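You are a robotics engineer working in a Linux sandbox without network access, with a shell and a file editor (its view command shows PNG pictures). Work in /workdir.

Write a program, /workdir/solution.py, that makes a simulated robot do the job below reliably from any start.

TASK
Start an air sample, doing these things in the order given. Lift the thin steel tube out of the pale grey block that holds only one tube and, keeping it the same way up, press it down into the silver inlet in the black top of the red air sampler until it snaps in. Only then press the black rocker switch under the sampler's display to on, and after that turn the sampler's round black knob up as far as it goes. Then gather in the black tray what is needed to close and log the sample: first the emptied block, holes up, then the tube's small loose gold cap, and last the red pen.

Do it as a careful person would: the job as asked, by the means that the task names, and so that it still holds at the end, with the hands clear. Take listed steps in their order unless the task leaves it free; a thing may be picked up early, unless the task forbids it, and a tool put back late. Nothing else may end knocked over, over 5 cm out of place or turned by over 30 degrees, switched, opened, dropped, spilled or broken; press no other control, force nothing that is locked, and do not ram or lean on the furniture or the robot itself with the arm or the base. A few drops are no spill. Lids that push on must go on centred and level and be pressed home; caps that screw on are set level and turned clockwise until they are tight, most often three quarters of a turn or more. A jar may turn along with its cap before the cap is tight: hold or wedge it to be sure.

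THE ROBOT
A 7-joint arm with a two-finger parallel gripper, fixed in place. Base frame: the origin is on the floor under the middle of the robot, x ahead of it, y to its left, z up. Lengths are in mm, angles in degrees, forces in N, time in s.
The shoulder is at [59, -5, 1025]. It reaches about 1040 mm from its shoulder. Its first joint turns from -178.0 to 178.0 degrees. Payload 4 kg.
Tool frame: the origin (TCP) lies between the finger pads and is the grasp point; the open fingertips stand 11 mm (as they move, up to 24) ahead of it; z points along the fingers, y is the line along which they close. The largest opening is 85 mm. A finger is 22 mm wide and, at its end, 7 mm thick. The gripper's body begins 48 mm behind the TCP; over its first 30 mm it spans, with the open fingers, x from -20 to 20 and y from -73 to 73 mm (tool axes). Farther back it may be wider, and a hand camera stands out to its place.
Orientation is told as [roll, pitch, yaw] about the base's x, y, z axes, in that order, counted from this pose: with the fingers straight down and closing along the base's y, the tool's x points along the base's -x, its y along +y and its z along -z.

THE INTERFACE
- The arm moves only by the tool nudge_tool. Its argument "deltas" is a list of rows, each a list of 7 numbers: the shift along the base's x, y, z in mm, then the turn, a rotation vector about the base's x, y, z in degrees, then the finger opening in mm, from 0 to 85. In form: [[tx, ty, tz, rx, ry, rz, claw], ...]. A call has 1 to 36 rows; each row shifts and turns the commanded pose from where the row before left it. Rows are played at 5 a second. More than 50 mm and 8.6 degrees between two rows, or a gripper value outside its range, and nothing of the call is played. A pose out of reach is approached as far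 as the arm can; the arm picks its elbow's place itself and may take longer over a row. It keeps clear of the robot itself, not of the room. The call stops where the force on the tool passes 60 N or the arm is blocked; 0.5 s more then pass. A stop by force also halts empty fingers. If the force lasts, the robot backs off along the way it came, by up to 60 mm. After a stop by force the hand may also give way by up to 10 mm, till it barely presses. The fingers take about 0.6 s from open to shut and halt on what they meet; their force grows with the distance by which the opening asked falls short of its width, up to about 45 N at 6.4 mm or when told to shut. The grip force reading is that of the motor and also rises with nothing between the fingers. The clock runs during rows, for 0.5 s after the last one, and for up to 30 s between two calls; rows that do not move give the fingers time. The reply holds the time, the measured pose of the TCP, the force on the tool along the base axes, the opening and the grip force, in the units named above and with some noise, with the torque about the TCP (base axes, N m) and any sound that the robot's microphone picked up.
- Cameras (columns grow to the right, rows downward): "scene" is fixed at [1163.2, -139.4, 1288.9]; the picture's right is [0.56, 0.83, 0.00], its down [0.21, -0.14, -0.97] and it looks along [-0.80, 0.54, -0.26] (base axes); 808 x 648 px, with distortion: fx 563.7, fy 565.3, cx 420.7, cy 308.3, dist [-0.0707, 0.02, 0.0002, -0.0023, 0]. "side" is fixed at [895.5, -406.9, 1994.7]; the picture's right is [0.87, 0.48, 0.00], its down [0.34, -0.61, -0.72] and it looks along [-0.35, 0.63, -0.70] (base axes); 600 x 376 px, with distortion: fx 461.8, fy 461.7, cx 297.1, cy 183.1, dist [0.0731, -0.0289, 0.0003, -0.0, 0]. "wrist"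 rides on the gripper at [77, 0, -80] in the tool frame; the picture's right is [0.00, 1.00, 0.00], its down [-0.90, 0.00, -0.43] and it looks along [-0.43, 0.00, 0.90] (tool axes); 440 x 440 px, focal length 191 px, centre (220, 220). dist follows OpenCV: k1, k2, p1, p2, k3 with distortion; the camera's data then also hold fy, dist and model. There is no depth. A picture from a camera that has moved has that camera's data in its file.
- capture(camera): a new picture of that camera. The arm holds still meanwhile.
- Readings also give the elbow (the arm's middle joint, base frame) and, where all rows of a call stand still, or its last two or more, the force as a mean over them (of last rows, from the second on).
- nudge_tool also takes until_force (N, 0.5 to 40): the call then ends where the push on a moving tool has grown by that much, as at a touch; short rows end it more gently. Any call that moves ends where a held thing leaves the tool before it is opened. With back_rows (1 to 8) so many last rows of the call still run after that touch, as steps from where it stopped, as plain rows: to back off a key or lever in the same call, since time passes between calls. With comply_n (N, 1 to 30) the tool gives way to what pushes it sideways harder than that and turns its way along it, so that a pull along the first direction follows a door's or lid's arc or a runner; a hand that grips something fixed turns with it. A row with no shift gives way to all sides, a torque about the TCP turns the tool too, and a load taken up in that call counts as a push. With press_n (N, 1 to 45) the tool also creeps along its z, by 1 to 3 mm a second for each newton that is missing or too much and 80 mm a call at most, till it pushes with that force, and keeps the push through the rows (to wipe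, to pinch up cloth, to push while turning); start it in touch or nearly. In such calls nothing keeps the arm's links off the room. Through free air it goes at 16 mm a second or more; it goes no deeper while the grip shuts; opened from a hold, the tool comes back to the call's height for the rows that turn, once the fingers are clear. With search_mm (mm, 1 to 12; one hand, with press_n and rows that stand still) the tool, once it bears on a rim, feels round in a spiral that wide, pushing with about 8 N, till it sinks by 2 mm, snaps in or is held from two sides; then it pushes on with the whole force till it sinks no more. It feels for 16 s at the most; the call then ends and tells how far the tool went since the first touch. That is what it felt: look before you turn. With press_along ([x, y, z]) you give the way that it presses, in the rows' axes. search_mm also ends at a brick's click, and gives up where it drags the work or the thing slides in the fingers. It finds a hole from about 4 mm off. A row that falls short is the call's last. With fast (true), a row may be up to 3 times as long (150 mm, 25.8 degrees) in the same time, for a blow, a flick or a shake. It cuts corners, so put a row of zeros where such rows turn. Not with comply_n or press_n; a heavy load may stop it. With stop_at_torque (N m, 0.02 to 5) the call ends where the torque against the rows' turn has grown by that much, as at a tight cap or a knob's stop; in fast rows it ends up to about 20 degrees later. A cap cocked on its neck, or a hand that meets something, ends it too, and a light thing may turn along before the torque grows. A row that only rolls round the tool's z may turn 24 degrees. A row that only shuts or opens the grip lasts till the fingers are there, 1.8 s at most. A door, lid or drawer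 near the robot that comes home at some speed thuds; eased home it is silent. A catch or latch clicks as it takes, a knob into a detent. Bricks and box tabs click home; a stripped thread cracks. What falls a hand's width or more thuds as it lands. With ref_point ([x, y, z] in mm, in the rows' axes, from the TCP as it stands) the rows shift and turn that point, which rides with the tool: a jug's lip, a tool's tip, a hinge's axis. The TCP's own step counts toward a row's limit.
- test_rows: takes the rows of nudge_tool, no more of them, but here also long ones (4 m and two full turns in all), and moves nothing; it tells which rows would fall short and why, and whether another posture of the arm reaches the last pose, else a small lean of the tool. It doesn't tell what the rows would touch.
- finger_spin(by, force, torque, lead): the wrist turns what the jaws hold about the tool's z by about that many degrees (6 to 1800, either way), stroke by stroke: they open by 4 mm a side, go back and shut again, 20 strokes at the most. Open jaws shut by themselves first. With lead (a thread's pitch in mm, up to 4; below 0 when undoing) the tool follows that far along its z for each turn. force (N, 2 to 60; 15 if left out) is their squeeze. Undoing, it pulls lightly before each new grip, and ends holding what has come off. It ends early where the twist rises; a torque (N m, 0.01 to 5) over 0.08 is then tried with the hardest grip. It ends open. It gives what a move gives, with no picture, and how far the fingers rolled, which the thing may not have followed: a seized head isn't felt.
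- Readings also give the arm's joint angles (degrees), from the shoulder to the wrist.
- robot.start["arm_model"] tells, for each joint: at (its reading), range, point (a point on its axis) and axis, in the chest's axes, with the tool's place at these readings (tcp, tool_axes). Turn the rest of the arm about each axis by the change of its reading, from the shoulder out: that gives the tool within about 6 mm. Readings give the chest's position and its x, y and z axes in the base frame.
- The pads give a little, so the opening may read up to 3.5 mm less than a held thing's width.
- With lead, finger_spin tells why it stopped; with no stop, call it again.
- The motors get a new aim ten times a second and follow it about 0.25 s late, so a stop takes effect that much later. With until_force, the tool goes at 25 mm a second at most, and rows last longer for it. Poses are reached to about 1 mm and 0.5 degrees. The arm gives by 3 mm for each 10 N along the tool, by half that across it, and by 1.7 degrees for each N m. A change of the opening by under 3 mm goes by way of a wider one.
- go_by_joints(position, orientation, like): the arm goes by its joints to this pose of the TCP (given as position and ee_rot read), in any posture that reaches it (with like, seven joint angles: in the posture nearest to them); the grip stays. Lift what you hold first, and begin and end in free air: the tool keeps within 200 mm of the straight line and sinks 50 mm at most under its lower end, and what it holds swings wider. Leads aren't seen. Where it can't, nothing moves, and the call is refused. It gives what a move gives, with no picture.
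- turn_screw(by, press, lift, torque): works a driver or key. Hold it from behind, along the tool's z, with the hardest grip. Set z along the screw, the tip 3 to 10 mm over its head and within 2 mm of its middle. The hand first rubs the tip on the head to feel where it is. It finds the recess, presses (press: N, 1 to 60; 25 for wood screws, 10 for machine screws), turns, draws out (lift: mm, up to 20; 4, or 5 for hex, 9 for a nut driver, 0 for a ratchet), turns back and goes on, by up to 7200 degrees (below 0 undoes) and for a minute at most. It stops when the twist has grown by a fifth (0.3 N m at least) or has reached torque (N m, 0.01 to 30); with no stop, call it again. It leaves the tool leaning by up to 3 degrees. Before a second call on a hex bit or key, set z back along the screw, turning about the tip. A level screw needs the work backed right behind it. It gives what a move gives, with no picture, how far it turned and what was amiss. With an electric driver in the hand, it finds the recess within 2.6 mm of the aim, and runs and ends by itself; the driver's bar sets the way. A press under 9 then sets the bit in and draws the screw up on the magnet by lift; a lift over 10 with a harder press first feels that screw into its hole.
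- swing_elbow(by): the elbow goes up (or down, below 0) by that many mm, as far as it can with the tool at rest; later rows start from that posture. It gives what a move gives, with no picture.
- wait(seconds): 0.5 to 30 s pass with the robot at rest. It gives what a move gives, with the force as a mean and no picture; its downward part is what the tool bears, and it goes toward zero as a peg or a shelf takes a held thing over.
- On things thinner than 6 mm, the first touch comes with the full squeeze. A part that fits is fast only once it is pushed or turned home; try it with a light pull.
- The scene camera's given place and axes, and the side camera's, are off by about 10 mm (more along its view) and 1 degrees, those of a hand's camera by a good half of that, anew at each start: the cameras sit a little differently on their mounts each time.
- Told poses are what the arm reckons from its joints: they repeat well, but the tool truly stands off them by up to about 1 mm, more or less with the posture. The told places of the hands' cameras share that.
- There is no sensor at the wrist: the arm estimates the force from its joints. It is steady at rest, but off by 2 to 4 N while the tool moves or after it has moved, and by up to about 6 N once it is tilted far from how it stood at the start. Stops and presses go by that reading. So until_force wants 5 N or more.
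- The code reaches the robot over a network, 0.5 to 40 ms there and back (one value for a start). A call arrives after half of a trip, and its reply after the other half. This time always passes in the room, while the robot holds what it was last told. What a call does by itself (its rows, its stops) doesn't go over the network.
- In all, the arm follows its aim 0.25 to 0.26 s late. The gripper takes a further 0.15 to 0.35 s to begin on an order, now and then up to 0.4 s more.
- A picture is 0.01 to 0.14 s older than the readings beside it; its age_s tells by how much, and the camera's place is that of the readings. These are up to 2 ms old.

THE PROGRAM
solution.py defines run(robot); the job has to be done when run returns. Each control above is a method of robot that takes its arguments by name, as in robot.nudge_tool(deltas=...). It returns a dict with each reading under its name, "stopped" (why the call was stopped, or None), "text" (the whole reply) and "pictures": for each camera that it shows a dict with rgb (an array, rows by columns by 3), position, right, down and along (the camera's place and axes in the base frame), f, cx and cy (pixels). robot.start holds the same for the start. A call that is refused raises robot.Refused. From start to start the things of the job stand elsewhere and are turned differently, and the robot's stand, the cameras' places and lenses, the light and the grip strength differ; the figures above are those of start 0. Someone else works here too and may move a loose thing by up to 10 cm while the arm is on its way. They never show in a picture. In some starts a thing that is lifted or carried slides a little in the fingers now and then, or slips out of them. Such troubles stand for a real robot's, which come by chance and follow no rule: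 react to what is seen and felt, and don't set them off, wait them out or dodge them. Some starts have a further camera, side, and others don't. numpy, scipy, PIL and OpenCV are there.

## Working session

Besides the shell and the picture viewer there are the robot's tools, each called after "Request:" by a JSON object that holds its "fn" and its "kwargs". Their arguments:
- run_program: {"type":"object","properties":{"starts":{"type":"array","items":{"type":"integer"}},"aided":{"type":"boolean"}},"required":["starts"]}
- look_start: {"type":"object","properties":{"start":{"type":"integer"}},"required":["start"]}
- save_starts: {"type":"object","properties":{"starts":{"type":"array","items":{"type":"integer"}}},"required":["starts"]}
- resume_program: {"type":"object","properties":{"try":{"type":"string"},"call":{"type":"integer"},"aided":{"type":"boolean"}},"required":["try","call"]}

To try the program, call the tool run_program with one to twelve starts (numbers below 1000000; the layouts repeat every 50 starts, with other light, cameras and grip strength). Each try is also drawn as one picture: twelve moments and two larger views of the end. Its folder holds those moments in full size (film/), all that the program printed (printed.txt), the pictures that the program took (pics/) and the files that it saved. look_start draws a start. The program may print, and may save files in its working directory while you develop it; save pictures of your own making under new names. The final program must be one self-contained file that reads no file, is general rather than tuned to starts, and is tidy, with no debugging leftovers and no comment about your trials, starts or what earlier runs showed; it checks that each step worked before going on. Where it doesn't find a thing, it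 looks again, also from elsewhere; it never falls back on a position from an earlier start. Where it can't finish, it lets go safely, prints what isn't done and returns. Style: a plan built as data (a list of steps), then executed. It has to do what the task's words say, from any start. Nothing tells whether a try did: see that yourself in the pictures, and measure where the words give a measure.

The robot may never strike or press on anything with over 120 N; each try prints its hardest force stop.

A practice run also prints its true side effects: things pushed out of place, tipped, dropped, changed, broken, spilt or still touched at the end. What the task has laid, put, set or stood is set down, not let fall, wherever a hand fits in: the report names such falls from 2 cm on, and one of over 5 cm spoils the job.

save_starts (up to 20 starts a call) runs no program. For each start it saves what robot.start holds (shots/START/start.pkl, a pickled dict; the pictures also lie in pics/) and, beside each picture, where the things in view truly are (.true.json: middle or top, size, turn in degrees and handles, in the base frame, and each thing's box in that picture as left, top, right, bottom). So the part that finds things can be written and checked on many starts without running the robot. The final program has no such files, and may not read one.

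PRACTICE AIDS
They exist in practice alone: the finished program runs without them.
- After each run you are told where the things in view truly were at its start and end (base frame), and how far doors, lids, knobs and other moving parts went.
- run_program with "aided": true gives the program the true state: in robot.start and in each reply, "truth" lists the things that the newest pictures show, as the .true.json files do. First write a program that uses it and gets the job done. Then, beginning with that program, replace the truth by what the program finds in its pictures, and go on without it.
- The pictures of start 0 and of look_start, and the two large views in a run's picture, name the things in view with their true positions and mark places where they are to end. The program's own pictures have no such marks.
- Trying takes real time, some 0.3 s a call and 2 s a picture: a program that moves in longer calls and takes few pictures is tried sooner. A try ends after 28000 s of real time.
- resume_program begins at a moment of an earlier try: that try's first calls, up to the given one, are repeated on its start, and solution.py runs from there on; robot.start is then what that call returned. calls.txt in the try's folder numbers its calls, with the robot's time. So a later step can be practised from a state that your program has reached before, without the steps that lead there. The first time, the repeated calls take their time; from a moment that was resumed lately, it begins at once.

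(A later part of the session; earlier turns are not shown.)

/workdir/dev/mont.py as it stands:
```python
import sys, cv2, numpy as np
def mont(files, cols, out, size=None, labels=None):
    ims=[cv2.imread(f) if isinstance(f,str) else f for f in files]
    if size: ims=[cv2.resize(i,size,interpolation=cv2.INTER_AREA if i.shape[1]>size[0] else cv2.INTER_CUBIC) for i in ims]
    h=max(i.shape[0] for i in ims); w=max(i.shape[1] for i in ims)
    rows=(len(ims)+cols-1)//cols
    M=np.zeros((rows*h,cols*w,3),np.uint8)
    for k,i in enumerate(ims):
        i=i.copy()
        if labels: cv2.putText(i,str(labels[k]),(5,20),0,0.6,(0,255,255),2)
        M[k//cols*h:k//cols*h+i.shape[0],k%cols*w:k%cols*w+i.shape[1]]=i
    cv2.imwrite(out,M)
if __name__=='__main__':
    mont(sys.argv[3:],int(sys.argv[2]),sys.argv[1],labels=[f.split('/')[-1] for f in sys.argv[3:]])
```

Request:
{"fn": "run_program", "kwargs": {"starts": [112,113,114,115,116,117,118,119,120,121,122,123]}}

```text
start 112: the program ran to its end; ended at 288 s after 161 calls; force stops 0; side effects: none; picture: runs/034_start112/film.png
truly, at the start (base frame, mm): air sampler middle [478.0, 572.0, 1025.0], turned 19.0 degrees; sampler switch middle [460.0, 470.0, 1026.0], turned to -11.0 degrees (shut -11.0, open 11.0); flow knob middle [546.0, 496.0, 1026.0], turned to -0.0 degrees (shut 0.0, open 180.0); tube block middle [99.0, 607.0, 867.0], turned -104.0 degrees; black tray top [571.0, 141.0, 854.0], turned -58.0 degrees; tube cap middle [262.0, 445.0, 858.0], turned -45.0 degrees; pen middle [339.0, 334.0, 857.0], turned -172.0 degrees; black tray middle [571.0, 141.0, 877.0], turned -58.0 degrees
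truly, at the end (base frame, mm): air sampler middle [478.0, 572.0, 1025.0], turned 19.0 degrees; sampler switch middle [460.0, 470.0, 1027.0], turned to 11.0 degrees (shut -11.0, open 11.0); flow knob middle [546.0, 496.0, 1026.0], turned to 180.0 degrees (shut 0.0, open 180.0); tube block middle [546.0, 186.0, 871.0], turned -147.0 degrees; black tray top [573.0, 136.0, 854.0], turned -58.0 degrees; tube cap middle [622.0, 60.0, 862.0], turned -44.0 degrees; pen middle [580.0, 130.0, 861.0], turned -148.0 degrees
truly, parts that move: sampler switch turns from -11 (shut) to 11 (open) degrees: -11 at the start, -11 to 11 on the way, 11 at the end; flow knob turns from 0 (shut) to 180 (open) degrees: -0 at the start, -0 to 180 on the way, 180 at the end; lab balance tare button slides from 0 (shut) to 2 (open) mm: -0 at the start, -0 to -0 on the way, -0 at the end; lab balance side door slides from 0 (shut) to 108 (open) mm: 0 at the start, 0 to 0 on the way, 0 at the end
The job is done.

start 113: the program ran to its end; ended at 330 s after 190 calls; force stops 0; side effects: none; picture: runs/034_start113/film.png
truly, at the start (base frame, mm): air sampler middle [465.0, 541.0, 1025.0], turned -155.0 degrees; sampler switch middle [471.0, 644.0, 1026.0], turned to -11.0 degrees (shut -11.0, open 11.0); flow knob middle [388.0, 608.0, 1026.0], turned to -0.0 degrees (shut 0.0, open 180.0); tube block middle [110.0, 764.0, 867.0], turned -24.0 degrees; black tray top [646.0, 204.0, 854.0], turned 52.0 degrees; tube cap middle [262.0, 516.0, 858.0], turned -45.0 degrees; pen middle [306.0, 388.0, 857.0], turned 25.0 degrees; black tray middle [646.0, 204.0, 877.0], turned 52.0 degrees
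truly, at the end (base frame, mm): air sampler middle [464.0, 542.0, 1025.0], turned -155.0 degrees; sampler switch middle [471.0, 645.0, 1027.0], turned to 11.0 degrees (shut -11.0, open 11.0); flow knob middle [388.0, 610.0, 1026.0], turned to 180.0 degrees (shut 0.0, open 180.0); tube block middle [623.0, 226.0, 871.0], turned -127.0 degrees; black tray top [646.0, 204.0, 854.0], turned 52.0 degrees; tube cap middle [590.0, 134.0, 862.0], turned 19.0 degrees; pen middle [676.0, 182.0, 861.0], turned 51.0 degrees
truly, parts that move: sampler switch turns from -11 (shut) to 11 (open) degrees: -11 at the start, -11 to 11 on the way, 11 at the end; flow knob turns from 0 (shut) to 180 (open) degrees: -0 at the start, -0 to 180 on the way, 180 at the end; record drawer slides from 0 (shut) to 360 (open) mm: 0 at the start, 0 to 0 on the way, 0 at the end; sample drawer slides from 0 (shut) to 360 (open) mm: 0 at the start, 0 to 0 on the way, 0 at the end; safety drawer slides from 0 (shut) to 360 (open) mm: 0 at the start, 0 to 0 on the way, 0 at the end; lab balance side door slides from 0 (shut) to 108 (open) mm: 0 at the start, 0 to 0 on the way, 0 at the end; cloth drawer slides from 0 (shut) to 360 (open) mm: 0 at the start, 0 to 0 on the way, 0 at the end
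put the cap in the tray: stopped in row 10: the held thing left the tool; the commanded pose is now the measured one
The job is done.

start 114: the program ran to its end; ended at 432 s after 234 calls; force stops 0; side effects: none; picture: runs/034_start114/film.png
truly, at the start (base frame, mm): air sampler middle [394.0, 484.0, 1025.0], turned 124.0 degrees; sampler switch middle [498.0, 494.0, 1026.0], turned to -11.0 degrees (shut -11.0, open 11.0); flow knob middle [449.0, 570.0, 1026.0], turned to -0.0 degrees (shut 0.0, open 180.0); tube block middle [85.0, 663.0, 867.0], turned 17.0 degrees; black tray top [542.0, 99.0, 854.0], turned 147.0 degrees; tube cap middle [191.0, 445.0, 858.0], turned -45.0 degrees; pen middle [234.0, 329.0, 857.0], turned 108.0 degrees; black tray middle [542.0, 99.0, 877.0], turned 147.0 degrees
truly, at the end (base frame, mm): air sampler middle [397.0, 485.0, 1025.0], turned 124.0 degrees; sampler switch middle [501.0, 494.0, 1027.0], turned to 11.0 degrees (shut -11.0, open 11.0); flow knob middle [453.0, 571.0, 1026.0], turned to 180.0 degrees (shut 0.0, open 180.0); tube block middle [523.0, 71.0, 871.0], turned 147.0 degrees; black tray top [542.0, 99.0, 854.0], turned 147.0 degrees; tube cap middle [464.0, 148.0, 862.0], turned -77.0 degrees; pen middle [562.0, 131.0, 861.0], turned 147.0 degrees
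truly, parts that move: sampler switch turns from -11 (shut) to 11 (open) degrees: -11 at the start, -11 to 11 on the way, 11 at the end; flow knob turns from 0 (shut) to 180 (open) degrees: -0 at the start, -0 to 180 on the way, 180 at the end; lab balance tare button slides from 0 (shut) to 2 (open) mm: -0 at the start, -0 to -0 on the way, -0 at the end; lab balance side door slides from 0 (shut) to 108 (open) mm: 0 at the start, 0 to 0 on the way, 0 at the end
The job is done.

start 115: the program ran to its end; ended at 512 s after 278 calls; force stops 0; side effects: none; picture: runs/034_start115/film.png
truly, at the start (base frame, mm): air sampler middle [429.0, 735.0, 1025.0], turned -134.0 degrees; sampler switch middle [398.0, 835.0, 1026.0], turned to -11.0 degrees (shut -11.0, open 11.0); flow knob middle [334.0, 772.0, 1026.0], turned to -0.0 degrees (shut 0.0, open 180.0); tube block middle [86.0, 734.0, 867.0], turned -163.0 degrees; black tray top [503.0, 241.0, 854.0], turned -125.0 degrees; tube cap middle [226.0, 552.0, 858.0], turned -45.0 degrees; pen middle [392.0, 496.0, 857.0], turned -108.0 degrees; black tray middle [503.0, 241.0, 877.0], turned -125.0 degrees
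truly, at the end (base frame, mm): air sampler middle [426.0, 739.0, 1025.0], turned -134.0 degrees; sampler switch middle [395.0, 838.0, 1027.0], turned to 11.0 degrees (shut -11.0, open 11.0); flow knob middle [331.0, 776.0, 1026.0], turned to 180.0 degrees (shut 0.0, open 180.0); tube block middle [472.0, 263.0, 871.0], turned -125.0 degrees; black tray top [503.0, 241.0, 854.0], turned -125.0 degrees; tube cap middle [552.0, 311.0, 862.0], turned -6.0 degrees; pen middle [531.0, 221.0, 861.0], turned -124.0 degrees
truly, parts that move: sampler switch turns from -11 (shut) to 11 (open) degrees: -11 at the start, -11 to 11 on the way, 11 at the end; flow knob turns from 0 (shut) to 180 (open) degrees: -0 at the start, -0 to 180 on the way, 180 at the end; record drawer slides from 0 (shut) to 360 (open) mm: 0 at the start, 0 to 0 on the way, 0 at the end; sample drawer slides from 0 (shut) to 360 (open) mm: 0 at the start, 0 to 0 on the way, 0 at the end; lab balance side door slides from 0 (shut) to 108 (open) mm: 0 at the start, 0 to 0 on the way, 0 at the end; lab balance tare button slides from 0 (shut) to 2 (open) mm: -0 at the start, -0 to -0 on the way, -0 at the end; safety drawer slides from 0 (shut) to 360 (open) mm: 0 at the start, 0 to 0 on the way, 0 at the end
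The job is done.

start 116: the program ran to its end; ended at 292 s after 159 calls; force stops 0; side effects: none; picture: runs/034_start116/film.png
truly, at the start (base frame, mm): air sampler middle [411.0, 675.0, 1025.0], turned -33.0 degrees; sampler switch middle [320.0, 625.0, 1026.0], turned to -11.0 degrees (shut -11.0, open 11.0); flow knob middle [394.0, 574.0, 1026.0], turned to -0.0 degrees (shut 0.0, open 180.0); tube block middle [209.0, 641.0, 867.0], turned -37.0 degrees; black tray top [651.0, 151.0, 854.0], turned 53.0 degrees; tube cap middle [226.0, 481.0, 858.0], turned -45.0 degrees; pen middle [260.0, 338.0, 857.0], turned 71.0 degrees; black tray middle [651.0, 151.0, 877.0], turned 53.0 degrees
truly, at the end (base frame, mm): air sampler middle [411.0, 675.0, 1025.0], turned -33.0 degrees; sampler switch middle [320.0, 625.0, 1027.0], turned to 11.0 degrees (shut -11.0, open 11.0); flow knob middle [394.0, 574.0, 1026.0], turned to 180.0 degrees (shut 0.0, open 180.0); tube block middle [626.0, 172.0, 871.0], turned -126.0 degrees; black tray top [651.0, 151.0, 854.0], turned 53.0 degrees; tube cap middle [596.0, 79.0, 862.0], turned -51.0 degrees; pen middle [680.0, 129.0, 861.0], turned 54.0 degrees
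truly, parts that move: sampler switch turns from -11 (shut) to 11 (open) degrees: -11 at the start, -11 to 11 on the way, 11 at the end; flow knob turns from 0 (shut) to 180 (open) degrees: -0 at the start, -0 to 180 on the way, 180 at the end; sample drawer slides from 0 (shut) to 360 (open) mm: 0 at the start, 0 to 0 on the way, 0 at the end; record drawer slides from 0 (shut) to 360 (open) mm: 0 at the start, 0 to 0 on the way, 0 at the end; safety drawer slides from 0 (shut) to 360 (open) mm: 0 at the start, 0 to 0 on the way, 0 at the end; lab balance tare button slides from 0 (shut) to 2 (open) mm: -0 at the start, -0 to -0 on the way, -0 at the end; lab balance side door slides from 0 (shut) to 108 (open) mm: 0 at the start, 0 to 0 on the way, 0 at the end; cloth drawer slides from 0 (shut) to 360 (open) mm: 0 at the start, 0 to 0 on the way, 0 at the end
The job is done.

start 117: the program ran to its end; ended at 327 s after 181 calls; force stops 0; side effects: none; picture: runs/034_start117/film.png
truly, at the start (base frame, mm): air sampler middle [471.0, 600.0, 1025.0], turned -131.0 degrees; sampler switch middle [434.0, 698.0, 1026.0], turned to -11.0 degrees (shut -11.0, open 11.0); flow knob middle [373.0, 631.0, 1026.0], turned to -0.0 degrees (shut 0.0, open 180.0); tube block middle [164.0, 669.0, 867.0], turned -4.0 degrees; black tray top [639.0, 100.0, 854.0], turned -81.0 degrees; tube cap middle [226.0, 481.0, 858.0], turned -45.0 degrees; pen middle [211.0, 368.0, 857.0], turned 117.0 degrees; black tray middle [639.0, 100.0, 877.0], turned -81.0 degrees
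truly, at the end (base frame, mm): air sampler middle [470.0, 600.0, 1025.0], turned -131.0 degrees; sampler switch middle [434.0, 698.0, 1027.0], turned to 11.0 degrees (shut -11.0, open 11.0); flow knob middle [373.0, 631.0, 1026.0], turned to 180.0 degrees (shut 0.0, open 180.0); tube block middle [631.0, 159.0, 871.0], turned 9.0 degrees; black tray top [639.0, 99.0, 854.0], turned -81.0 degrees; tube cap middle [653.0, 11.0, 862.0], turned -33.0 degrees; pen middle [642.0, 85.0, 862.0], turned 9.0 degrees
truly, parts that move: sampler switch turns from -11 (shut) to 11 (open) degrees: -11 at the start, -11 to 11 on the way, 11 at the end; flow knob turns from 0 (shut) to 180 (open) degrees: -0 at the start, -0 to 180 on the way, 180 at the end; record drawer slides from 0 (shut) to 360 (open) mm: 0 at the start, 0 to 0 on the way, 0 at the end; sample drawer slides from 0 (shut) to 360 (open) mm: 0 at the start, 0 to 0 on the way, 0 at the end; safety drawer slides from 0 (shut) to 360 (open) mm: 0 at the start, 0 to 0 on the way, 0 at the end; lab balance tare button slides from 0 (shut) to 2 (open) mm: -0 at the start, -0 to -0 on the way, -0 at the end; lab balance side door slides from 0 (shut) to 108 (open) mm: 0 at the start, 0 to 0 on the way, 0 at the end; cloth drawer slides from 0 (shut) to 360 (open) mm: 0 at the start, 0 to 0 on the way, 0 at the end
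put the pen in the tray: the pen is not where it was
The job is done.

start 118: the program ran to its end; ended at 460 s after 257 calls; force stops 0; side effects: none; picture: runs/034_start118/film.png
truly, at the start (base frame, mm): air sampler middle [357.0, 556.0, 1025.0], turned -140.0 degrees; sampler switch middle [337.0, 658.0, 1026.0], turned to -11.0 degrees (shut -11.0, open 11.0); flow knob middle [266.0, 603.0, 1026.0], turned to -0.0 degrees (shut 0.0, open 180.0); tube block middle [6.0, 559.0, 867.0], turned -58.0 degrees; black tray top [573.0, 40.0, 854.0], turned 106.0 degrees; tube cap middle [226.0, 410.0, 858.0], turned -45.0 degrees; pen middle [319.0, 207.0, 857.0], turned 16.0 degrees; black tray middle [573.0, 40.0, 877.0], turned 106.0 degrees; petri dish middle [587.0, 318.0, 859.0], turned -45.0 degrees
truly, at the end (base frame, mm): air sampler middle [355.0, 559.0, 1025.0], turned -140.0 degrees; sampler switch middle [334.0, 661.0, 1027.0], turned to 11.0 degrees (shut -11.0, open 11.0); flow knob middle [264.0, 605.0, 1026.0], turned to 180.0 degrees (shut 0.0, open 180.0); tube block middle [539.0, 31.0, 871.0], turned -74.0 degrees; black tray top [573.0, 40.0, 854.0], turned 106.0 degrees; pen middle [600.0, 46.0, 860.0], turned -74.0 degrees
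truly, parts that move: sampler switch turns from -11 (shut) to 11 (open) degrees: -11 at the start, -11 to 11 on the way, 11 at the end; flow knob turns from 0 (shut) to 180 (open) degrees: -0 at the start, -0 to 180 on the way, 180 at the end; lab balance side door slides from 0 (shut) to 108 (open) mm: 0 at the start, 0 to 0 on the way, 0 at the end; record drawer slides from 0 (shut) to 360 (open) mm: 0 at the start, 0 to 0 on the way, 0 at the end
put the pen in the tray: the hand met something
The job is done.

start 119: the program ran to its end; ended at 352 s after 195 calls; force stops 0; side effects: none; picture: runs/034_start119/film.png
truly, at the start (base frame, mm): air sampler middle [339.0, 631.0, 1025.0], turned 62.0 degrees; sampler switch middle [395.0, 544.0, 1026.0], turned to -11.0 degrees (shut -11.0, open 11.0); flow knob middle [440.0, 621.0, 1026.0], turned to -0.0 degrees (shut 0.0, open 180.0); tube block middle [69.0, 566.0, 867.0], turned -109.0 degrees; black tray top [482.0, 120.0, 854.0], turned -65.0 degrees; tube cap middle [191.0, 445.0, 858.0], turned -45.0 degrees; pen middle [346.0, 298.0, 857.0], turned 86.0 degrees; black tray middle [482.0, 120.0, 877.0], turned -65.0 degrees; safety drawer middle [557.0, 140.0, 719.0], slid to 0.0 (shut 0.0, open 360.0); beaker of silica gel middle [863.0, 99.0, 899.0], turned -45.0 degrees; petri dish middle [552.0, 354.0, 859.0], turned -45.0 degrees
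truly, at the end (base frame, mm): air sampler middle [339.0, 631.0, 1025.0], turned 62.0 degrees; sampler switch middle [395.0, 543.0, 1027.0], turned to 11.0 degrees (shut -11.0, open 11.0); flow knob middle [441.0, 621.0, 1026.0], turned to 180.0 degrees (shut 0.0, open 180.0); tube block middle [456.0, 172.0, 871.0], turned -154.0 degrees; black tray top [482.0, 119.0, 854.0], turned -65.0 degrees; pen middle [487.0, 104.0, 861.0], turned 25.0 degrees
truly, parts that move: sampler switch turns from -11 (shut) to 11 (open) degrees: -11 at the start, -11 to 11 on the way, 11 at the end; flow knob turns from 0 (shut) to 180 (open) degrees: -0 at the start, -0 to 180 on the way, 180 at the end; safety drawer slides from 0 (shut) to 360 (open) mm: 0 at the start, 0 to 0 on the way, 0 at the end; record drawer slides from 0 (shut) to 360 (open) mm: 0 at the start, 0 to 0 on the way, 0 at the end; sample drawer slides from 0 (shut) to 360 (open) mm: 0 at the start, 0 to 0 on the way, 0 at the end; lab balance tare button slides from 0 (shut) to 2 (open) mm: -0 at the start, -0 to -0 on the way, -0 at the end; lab balance side door slides from 0 (shut) to 108 (open) mm: 0 at the start, 0 to 0 on the way, 0 at the end
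put the block in the tray: stopped in row 10: the held thing left the tool; the commanded pose is now the measured one
The job is done.

start 120: the program ran to its end; ended at 306 s after 170 calls; force stops 0; side effects: none; picture: runs/034_start120/film.png
truly, at the start (base frame, mm): air sampler middle [360.0, 638.0, 1025.0], turned 39.0 degrees; sampler switch middle [379.0, 535.0, 1026.0], turned to -11.0 degrees (shut -11.0, open 11.0); flow knob middle [451.0, 590.0, 1026.0], turned to -0.0 degrees (shut 0.0, open 180.0); tube block middle [40.0, 643.0, 867.0], turned 39.0 degrees; black tray top [421.0, 187.0, 854.0], turned -132.0 degrees; tube cap middle [156.0, 481.0, 858.0], turned -45.0 degrees; pen middle [242.0, 402.0, 857.0], turned 30.0 degrees; black tray middle [421.0, 187.0, 877.0], turned -132.0 degrees
truly, at the end (base frame, mm): air sampler middle [360.0, 638.0, 1025.0], turned 39.0 degrees; sampler switch middle [379.0, 535.0, 1027.0], turned to 11.0 degrees (shut -11.0, open 11.0); flow knob middle [451.0, 590.0, 1026.0], turned to 180.0 degrees (shut 0.0, open 180.0); tube block middle [396.0, 210.0, 871.0], turned 48.0 degrees; black tray top [421.0, 187.0, 854.0], turned -132.0 degrees; tube cap middle [479.0, 255.0, 862.0], turned -73.0 degrees; pen middle [450.0, 161.0, 861.0], turned 48.0 degrees
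truly, parts that move: sampler switch turns from -11 (shut) to 11 (open) degrees: -11 at the start, -11 to 11 on the way, 11 at the end; flow knob turns from 0 (shut) to 180 (open) degrees: -0 at the start, -0 to 180 on the way, 180 at the end; lab balance side door slides from 0 (shut) to 108 (open) mm: 0 at the start, 0 to 0 on the way, 0 at the end; lab balance tare button slides from 0 (shut) to 2 (open) mm: -0 at the start, -0 to -0 on the way, -0 at the end
The job is done.

start 121: the program ran to its end; ended at 549 s after 290 calls; force stops 0; side effects: none; picture: runs/034_start121/film.png
truly, at the start (base frame, mm): air sampler middle [381.0, 632.0, 1025.0], turned 101.0 degrees; sampler switch middle [480.0, 601.0, 1026.0], turned to -11.0 degrees (shut -11.0, open 11.0); flow knob middle [465.0, 690.0, 1026.0], turned to -0.0 degrees (shut 0.0, open 180.0); tube block middle [27.0, 689.0, 867.0], turned 17.0 degrees; black tray top [640.0, 136.0, 854.0], turned -141.0 degrees; tube cap middle [226.0, 481.0, 858.0], turned -45.0 degrees; pen middle [334.0, 264.0, 857.0], turned 21.0 degrees; black tray middle [640.0, 136.0, 877.0], turned -141.0 degrees
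truly, at the end (base frame, mm): air sampler middle [377.0, 635.0, 1025.0], turned 101.0 degrees; sampler switch middle [476.0, 604.0, 1027.0], turned to 11.0 degrees (shut -11.0, open 11.0); flow knob middle [462.0, 692.0, 1026.0], turned to 180.0 degrees (shut 0.0, open 180.0); tube block middle [620.0, 162.0, 871.0], turned 39.0 degrees; black tray top [640.0, 136.0, 854.0], turned -141.0 degrees; tube cap middle [571.0, 80.0, 862.0], turned -61.0 degrees; pen middle [664.0, 106.0, 861.0], turned 39.0 degrees
truly, parts that move: sampler switch turns from -11 (shut) to 11 (open) degrees: -11 at the start, -11 to 11 on the way, 11 at the end; flow knob turns from 0 (shut) to 180 (open) degrees: -0 at the start, -0 to 180 on the way, 180 at the end; record drawer slides from 0 (shut) to 360 (open) mm: 0 at the start, 0 to 0 on the way, 0 at the end; safety drawer slides from 0 (shut) to 360 (open) mm: 0 at the start, 0 to 0 on the way, 0 at the end; sample drawer slides from 0 (shut) to 360 (open) mm: 0 at the start, 0 to 0 on the way, 0 at the end; lab balance tare button slides from 0 (shut) to 2 (open) mm: -0 at the start, -0 to -0 on the way, -0 at the end; lab balance side door slides from 0 (shut) to 108 (open) mm: 0 at the start, 0 to 0 on the way, 0 at the end
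The job is done.

start 122: the program ran to its end; ended at 318 s after 177 calls; force stops 0; side effects: none; picture: runs/034_start122/film.png
truly, at the start (base frame, mm): air sampler middle [410.0, 641.0, 1025.0], turned 39.0 degrees; sampler switch middle [428.0, 538.0, 1026.0], turned to -11.0 degrees (shut -11.0, open 11.0); flow knob middle [500.0, 593.0, 1026.0], turned to -0.0 degrees (shut 0.0, open 180.0); tube block middle [113.0, 682.0, 867.0], turned 92.0 degrees; black tray top [614.0, 132.0, 854.0], turned 140.0 degrees; tube cap middle [262.0, 516.0, 858.0], turned -45.0 degrees; pen middle [303.0, 375.0, 857.0], turned -109.0 degrees; black tray middle [614.0, 132.0, 877.0], turned 140.0 degrees
truly, at the end (base frame, mm): air sampler middle [410.0, 640.0, 1025.0], turned 39.0 degrees; sampler switch middle [428.0, 538.0, 1027.0], turned to 11.0 degrees (shut -11.0, open 11.0); flow knob middle [500.0, 592.0, 1026.0], turned to 180.0 degrees (shut 0.0, open 180.0); tube block middle [571.0, 171.0, 871.0], turned 49.0 degrees; black tray top [614.0, 131.0, 854.0], turned 140.0 degrees; tube cap middle [684.0, 73.0, 862.0], turned -78.0 degrees; pen middle [626.0, 124.0, 861.0], turned -131.0 degrees
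truly, parts that move: sampler switch turns from -11 (shut) to 11 (open) degrees: -11 at the start, -11 to 11 on the way, 11 at the end; flow knob turns from 0 (shut) to 180 (open) degrees: -0 at the start, -0 to 180 on the way, 180 at the end; sample drawer slides from 0 (shut) to 360 (open) mm: 0 at the start, 0 to 0 on the way, 0 at the end; record drawer slides from 0 (shut) to 360 (open) mm: 0 at the start, 0 to 0 on the way, 0 at the end; lab balance tare button slides from 0 (shut) to 2 (open) mm: -0 at the start, -0 to -0 on the way, -0 at the end; safety drawer slides from 0 (shut) to 360 (open) mm: 0 at the start, 0 to 0 on the way, 0 at the end
put the cap in the tray: the way is no longer open
put the cap in the tray: the way is no longer open
The job is done.

start 123: the program ran to its end; ended at 515 s after 274 calls; force stops 0; side effects: none; picture: runs/034_start123/film.png
truly, at the start (base frame, mm): air sampler middle [450.0, 676.0, 1025.0], turned 76.0 degrees; sampler switch middle [526.0, 605.0, 1026.0], turned to -11.0 degrees (shut -11.0, open 11.0); flow knob middle [551.0, 691.0, 1026.0], turned to -0.0 degrees (shut 0.0, open 180.0); tube block middle [150.0, 680.0, 867.0], turned -115.0 degrees; black tray top [523.0, 223.0, 854.0], turned 125.0 degrees; tube cap middle [262.0, 516.0, 858.0], turned -45.0 degrees; pen middle [300.0, 417.0, 857.0], turned 178.0 degrees; black tray middle [523.0, 223.0, 877.0], turned 125.0 degrees
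truly, at the end (base frame, mm): air sampler middle [450.0, 681.0, 1025.0], turned 75.0 degrees; sampler switch middle [526.0, 610.0, 1027.0], turned to 11.0 degrees (shut -11.0, open 11.0); flow knob middle [551.0, 696.0, 1026.0], turned to 180.0 degrees (shut 0.0, open 180.0); tube block middle [488.0, 270.0, 871.0], turned -145.0 degrees; black tray top [523.0, 222.0, 854.0], turned 125.0 degrees; tube cap middle [574.0, 149.0, 862.0], turned -63.0 degrees; pen middle [531.0, 211.0, 861.0], turned -145.0 degrees
truly, parts that move: sampler switch turns from -11 (shut) to 11 (open) degrees: -11 at the start, -11 to 11 on the way, 11 at the end; flow knob turns from 0 (shut) to 180 (open) degrees: -0 at the start, -0 to 180 on the way, 180 at the end; lab balance tare button slides from 0 (shut) to 2 (open) mm: -0 at the start, -0 to -0 on the way, -0 at the end; lab balance side door slides from 0 (shut) to 108 (open) mm: 0 at the start, 0 to 0 on the way, 0 at the end
put the pen in the tray: the pen is not where it was
The job is done.
```

```bash
cd /workdir && cat dev/last.py && python dev/last.py 034; ls runs/034_start118 runs/034_start118/pics | head -70
```

```text
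import sys,glob,pickle,os,numpy as np,cv2
sys.path.insert(0,'/workdir/dev')
from mont import mont
ims=[];lab=[]
for d in sorted(glob.glob(f'/workdir/runs/{sys.argv[1]}_start*'),key=lambda s:int(s.split('start')[-1])):
    f=sorted(glob.glob(d+'/pics/*wrist*.png'))[-1]
    im=cv2.imread(f); im=(255*(im/255)**0.7).astype(np.uint8)[20:340,60:380]
    ims.append(np.ascontiguousarray(im)); lab.append(d.split('_')[-1])
mont(ims,4 if len(ims)>10 else 5,'/workdir/dev/a.png',labels=lab)
runs/034_start118:
calls.pkl
calls.txt
film
film.png
pics
printed.txt
solution.py
trace.txt

runs/034_start118/pics:
000_scene.json
000_scene.png
000_side.json
000_side.png
000_wrist.json
000_wrist.png
009_wrist.json
009_wrist.png
014_wrist.json
014_wrist.png
024_wrist.json
024_wrist.png
031_wrist.json
031_wrist.png
036_wrist.json
036_wrist.png
040_wrist.json
040_wrist.png
046_wrist.json
046_wrist.png
051_wrist.json
051_wrist.png
090_wrist.json
090_wrist.png
094_wrist.json
094_wrist.png
099_wrist.json
099_wrist.png
110_wrist.json
110_wrist.png
122_wrist.json
122_wrist.png
134_wrist.json
134_wrist.png
155_wrist.json
155_wrist.png
164_wrist.json
164_wrist.png
167_wrist.json
167_wrist.png
174_wrist.json
174_wrist.png
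181_wrist.json
181_wrist.png
191_wrist.json
191_wrist.png
195_wrist.json
195_wrist.png
220_wrist.json
220_wrist.png
224_wrist.json
224_wrist.png
232_wrist.json
232_wrist.png
235_wrist.json
235_wrist.png
245_wrist.json
245_wrist.png
250_wrist.json
```

View /workdir/dev/a.png

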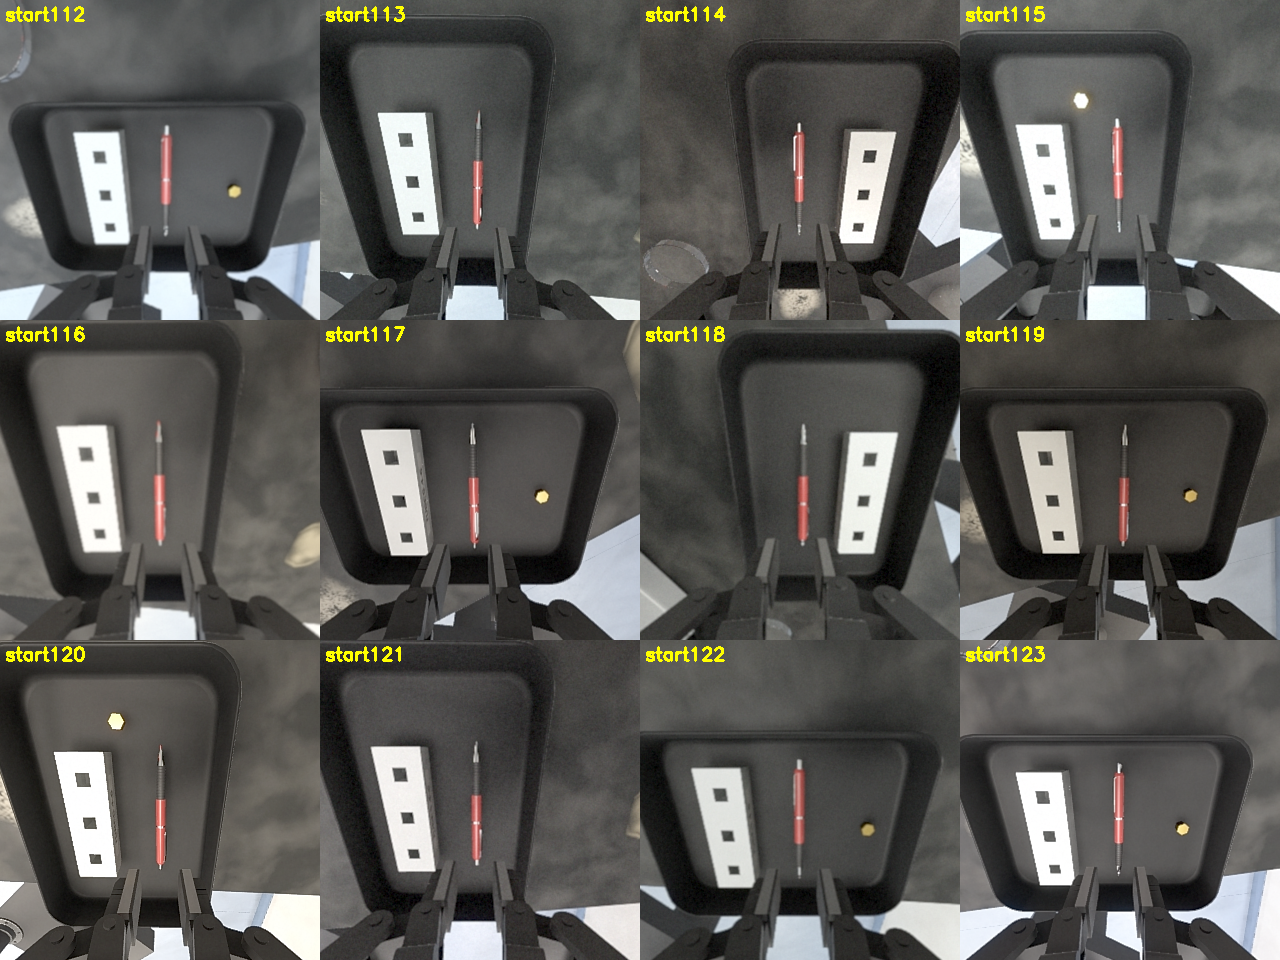

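```bash
cd /workdir && python - <<'E'
import sys,cv2,numpy as np,glob
sys.path.insert(0,'dev')
from mont import mont
fs=sorted(glob.glob('runs/034_start118/pics/*wrist.png'))[-9:]
ims=[(255*(cv2.imread(f)/255)**0.7).astype(np.uint8) for f in fs]
mont([cv2.resize(i,(330,330)) for i in ims],5,'dev/a.png',labels=[f[-13:] for f in fs])
E
tail -50 runs/034_start118/calls.txt | cut -c1-170
```

```text
208 380.2 s capture
209 380.7 s test_rows
210 384.9 s nudge_tool
211 387.1 s nudge_tool
212 388.1 s wait
213 388.1 s capture
214 393.1 s nudge_tool
215 394.4 s nudge_tool
216 395.5 s nudge_tool
217 400.2 s nudge_tool
218 403.4 s nudge_tool
219 406.4 s nudge_tool
220 407.7 s nudge_tool
221 409.8 s nudge_tool
222 410.8 s wait
223 410.8 s capture
224 411.2 s test_rows
225 414.3 s nudge_tool
226 415.5 s nudge_tool
227 416.5 s wait
228 416.5 s capture
229 421.6 s nudge_tool
230 423.3 s nudge_tool
231 423.4 s test_rows
232 425.7 s nudge_tool
233 426.7 s wait
234 426.7 s capture
235 426.8 s test_rows
236 428.4 s nudge_tool
237 429.4 s wait
238 429.4 s capture
239 429.9 s test_rows
240 431.6 s nudge_tool
241 432.5 s nudge_tool
242 433.5 s wait
243 433.6 s capture
244 438.6 s nudge_tool
245 439.6 s wait
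246 439.6 s capture
247 441.1 s nudge_tool
248 442.5 s nudge_tool
249 446.6 s nudge_tool
250 449.1 s nudge_tool
251 452.0 s nudge_tool
252 453.4 s nudge_tool
253 455.6 s nudge_tool
254 456.6 s wait
255 456.7 s capture
256 456.7 s test_rows
257 459.8 s nudge_tool
```

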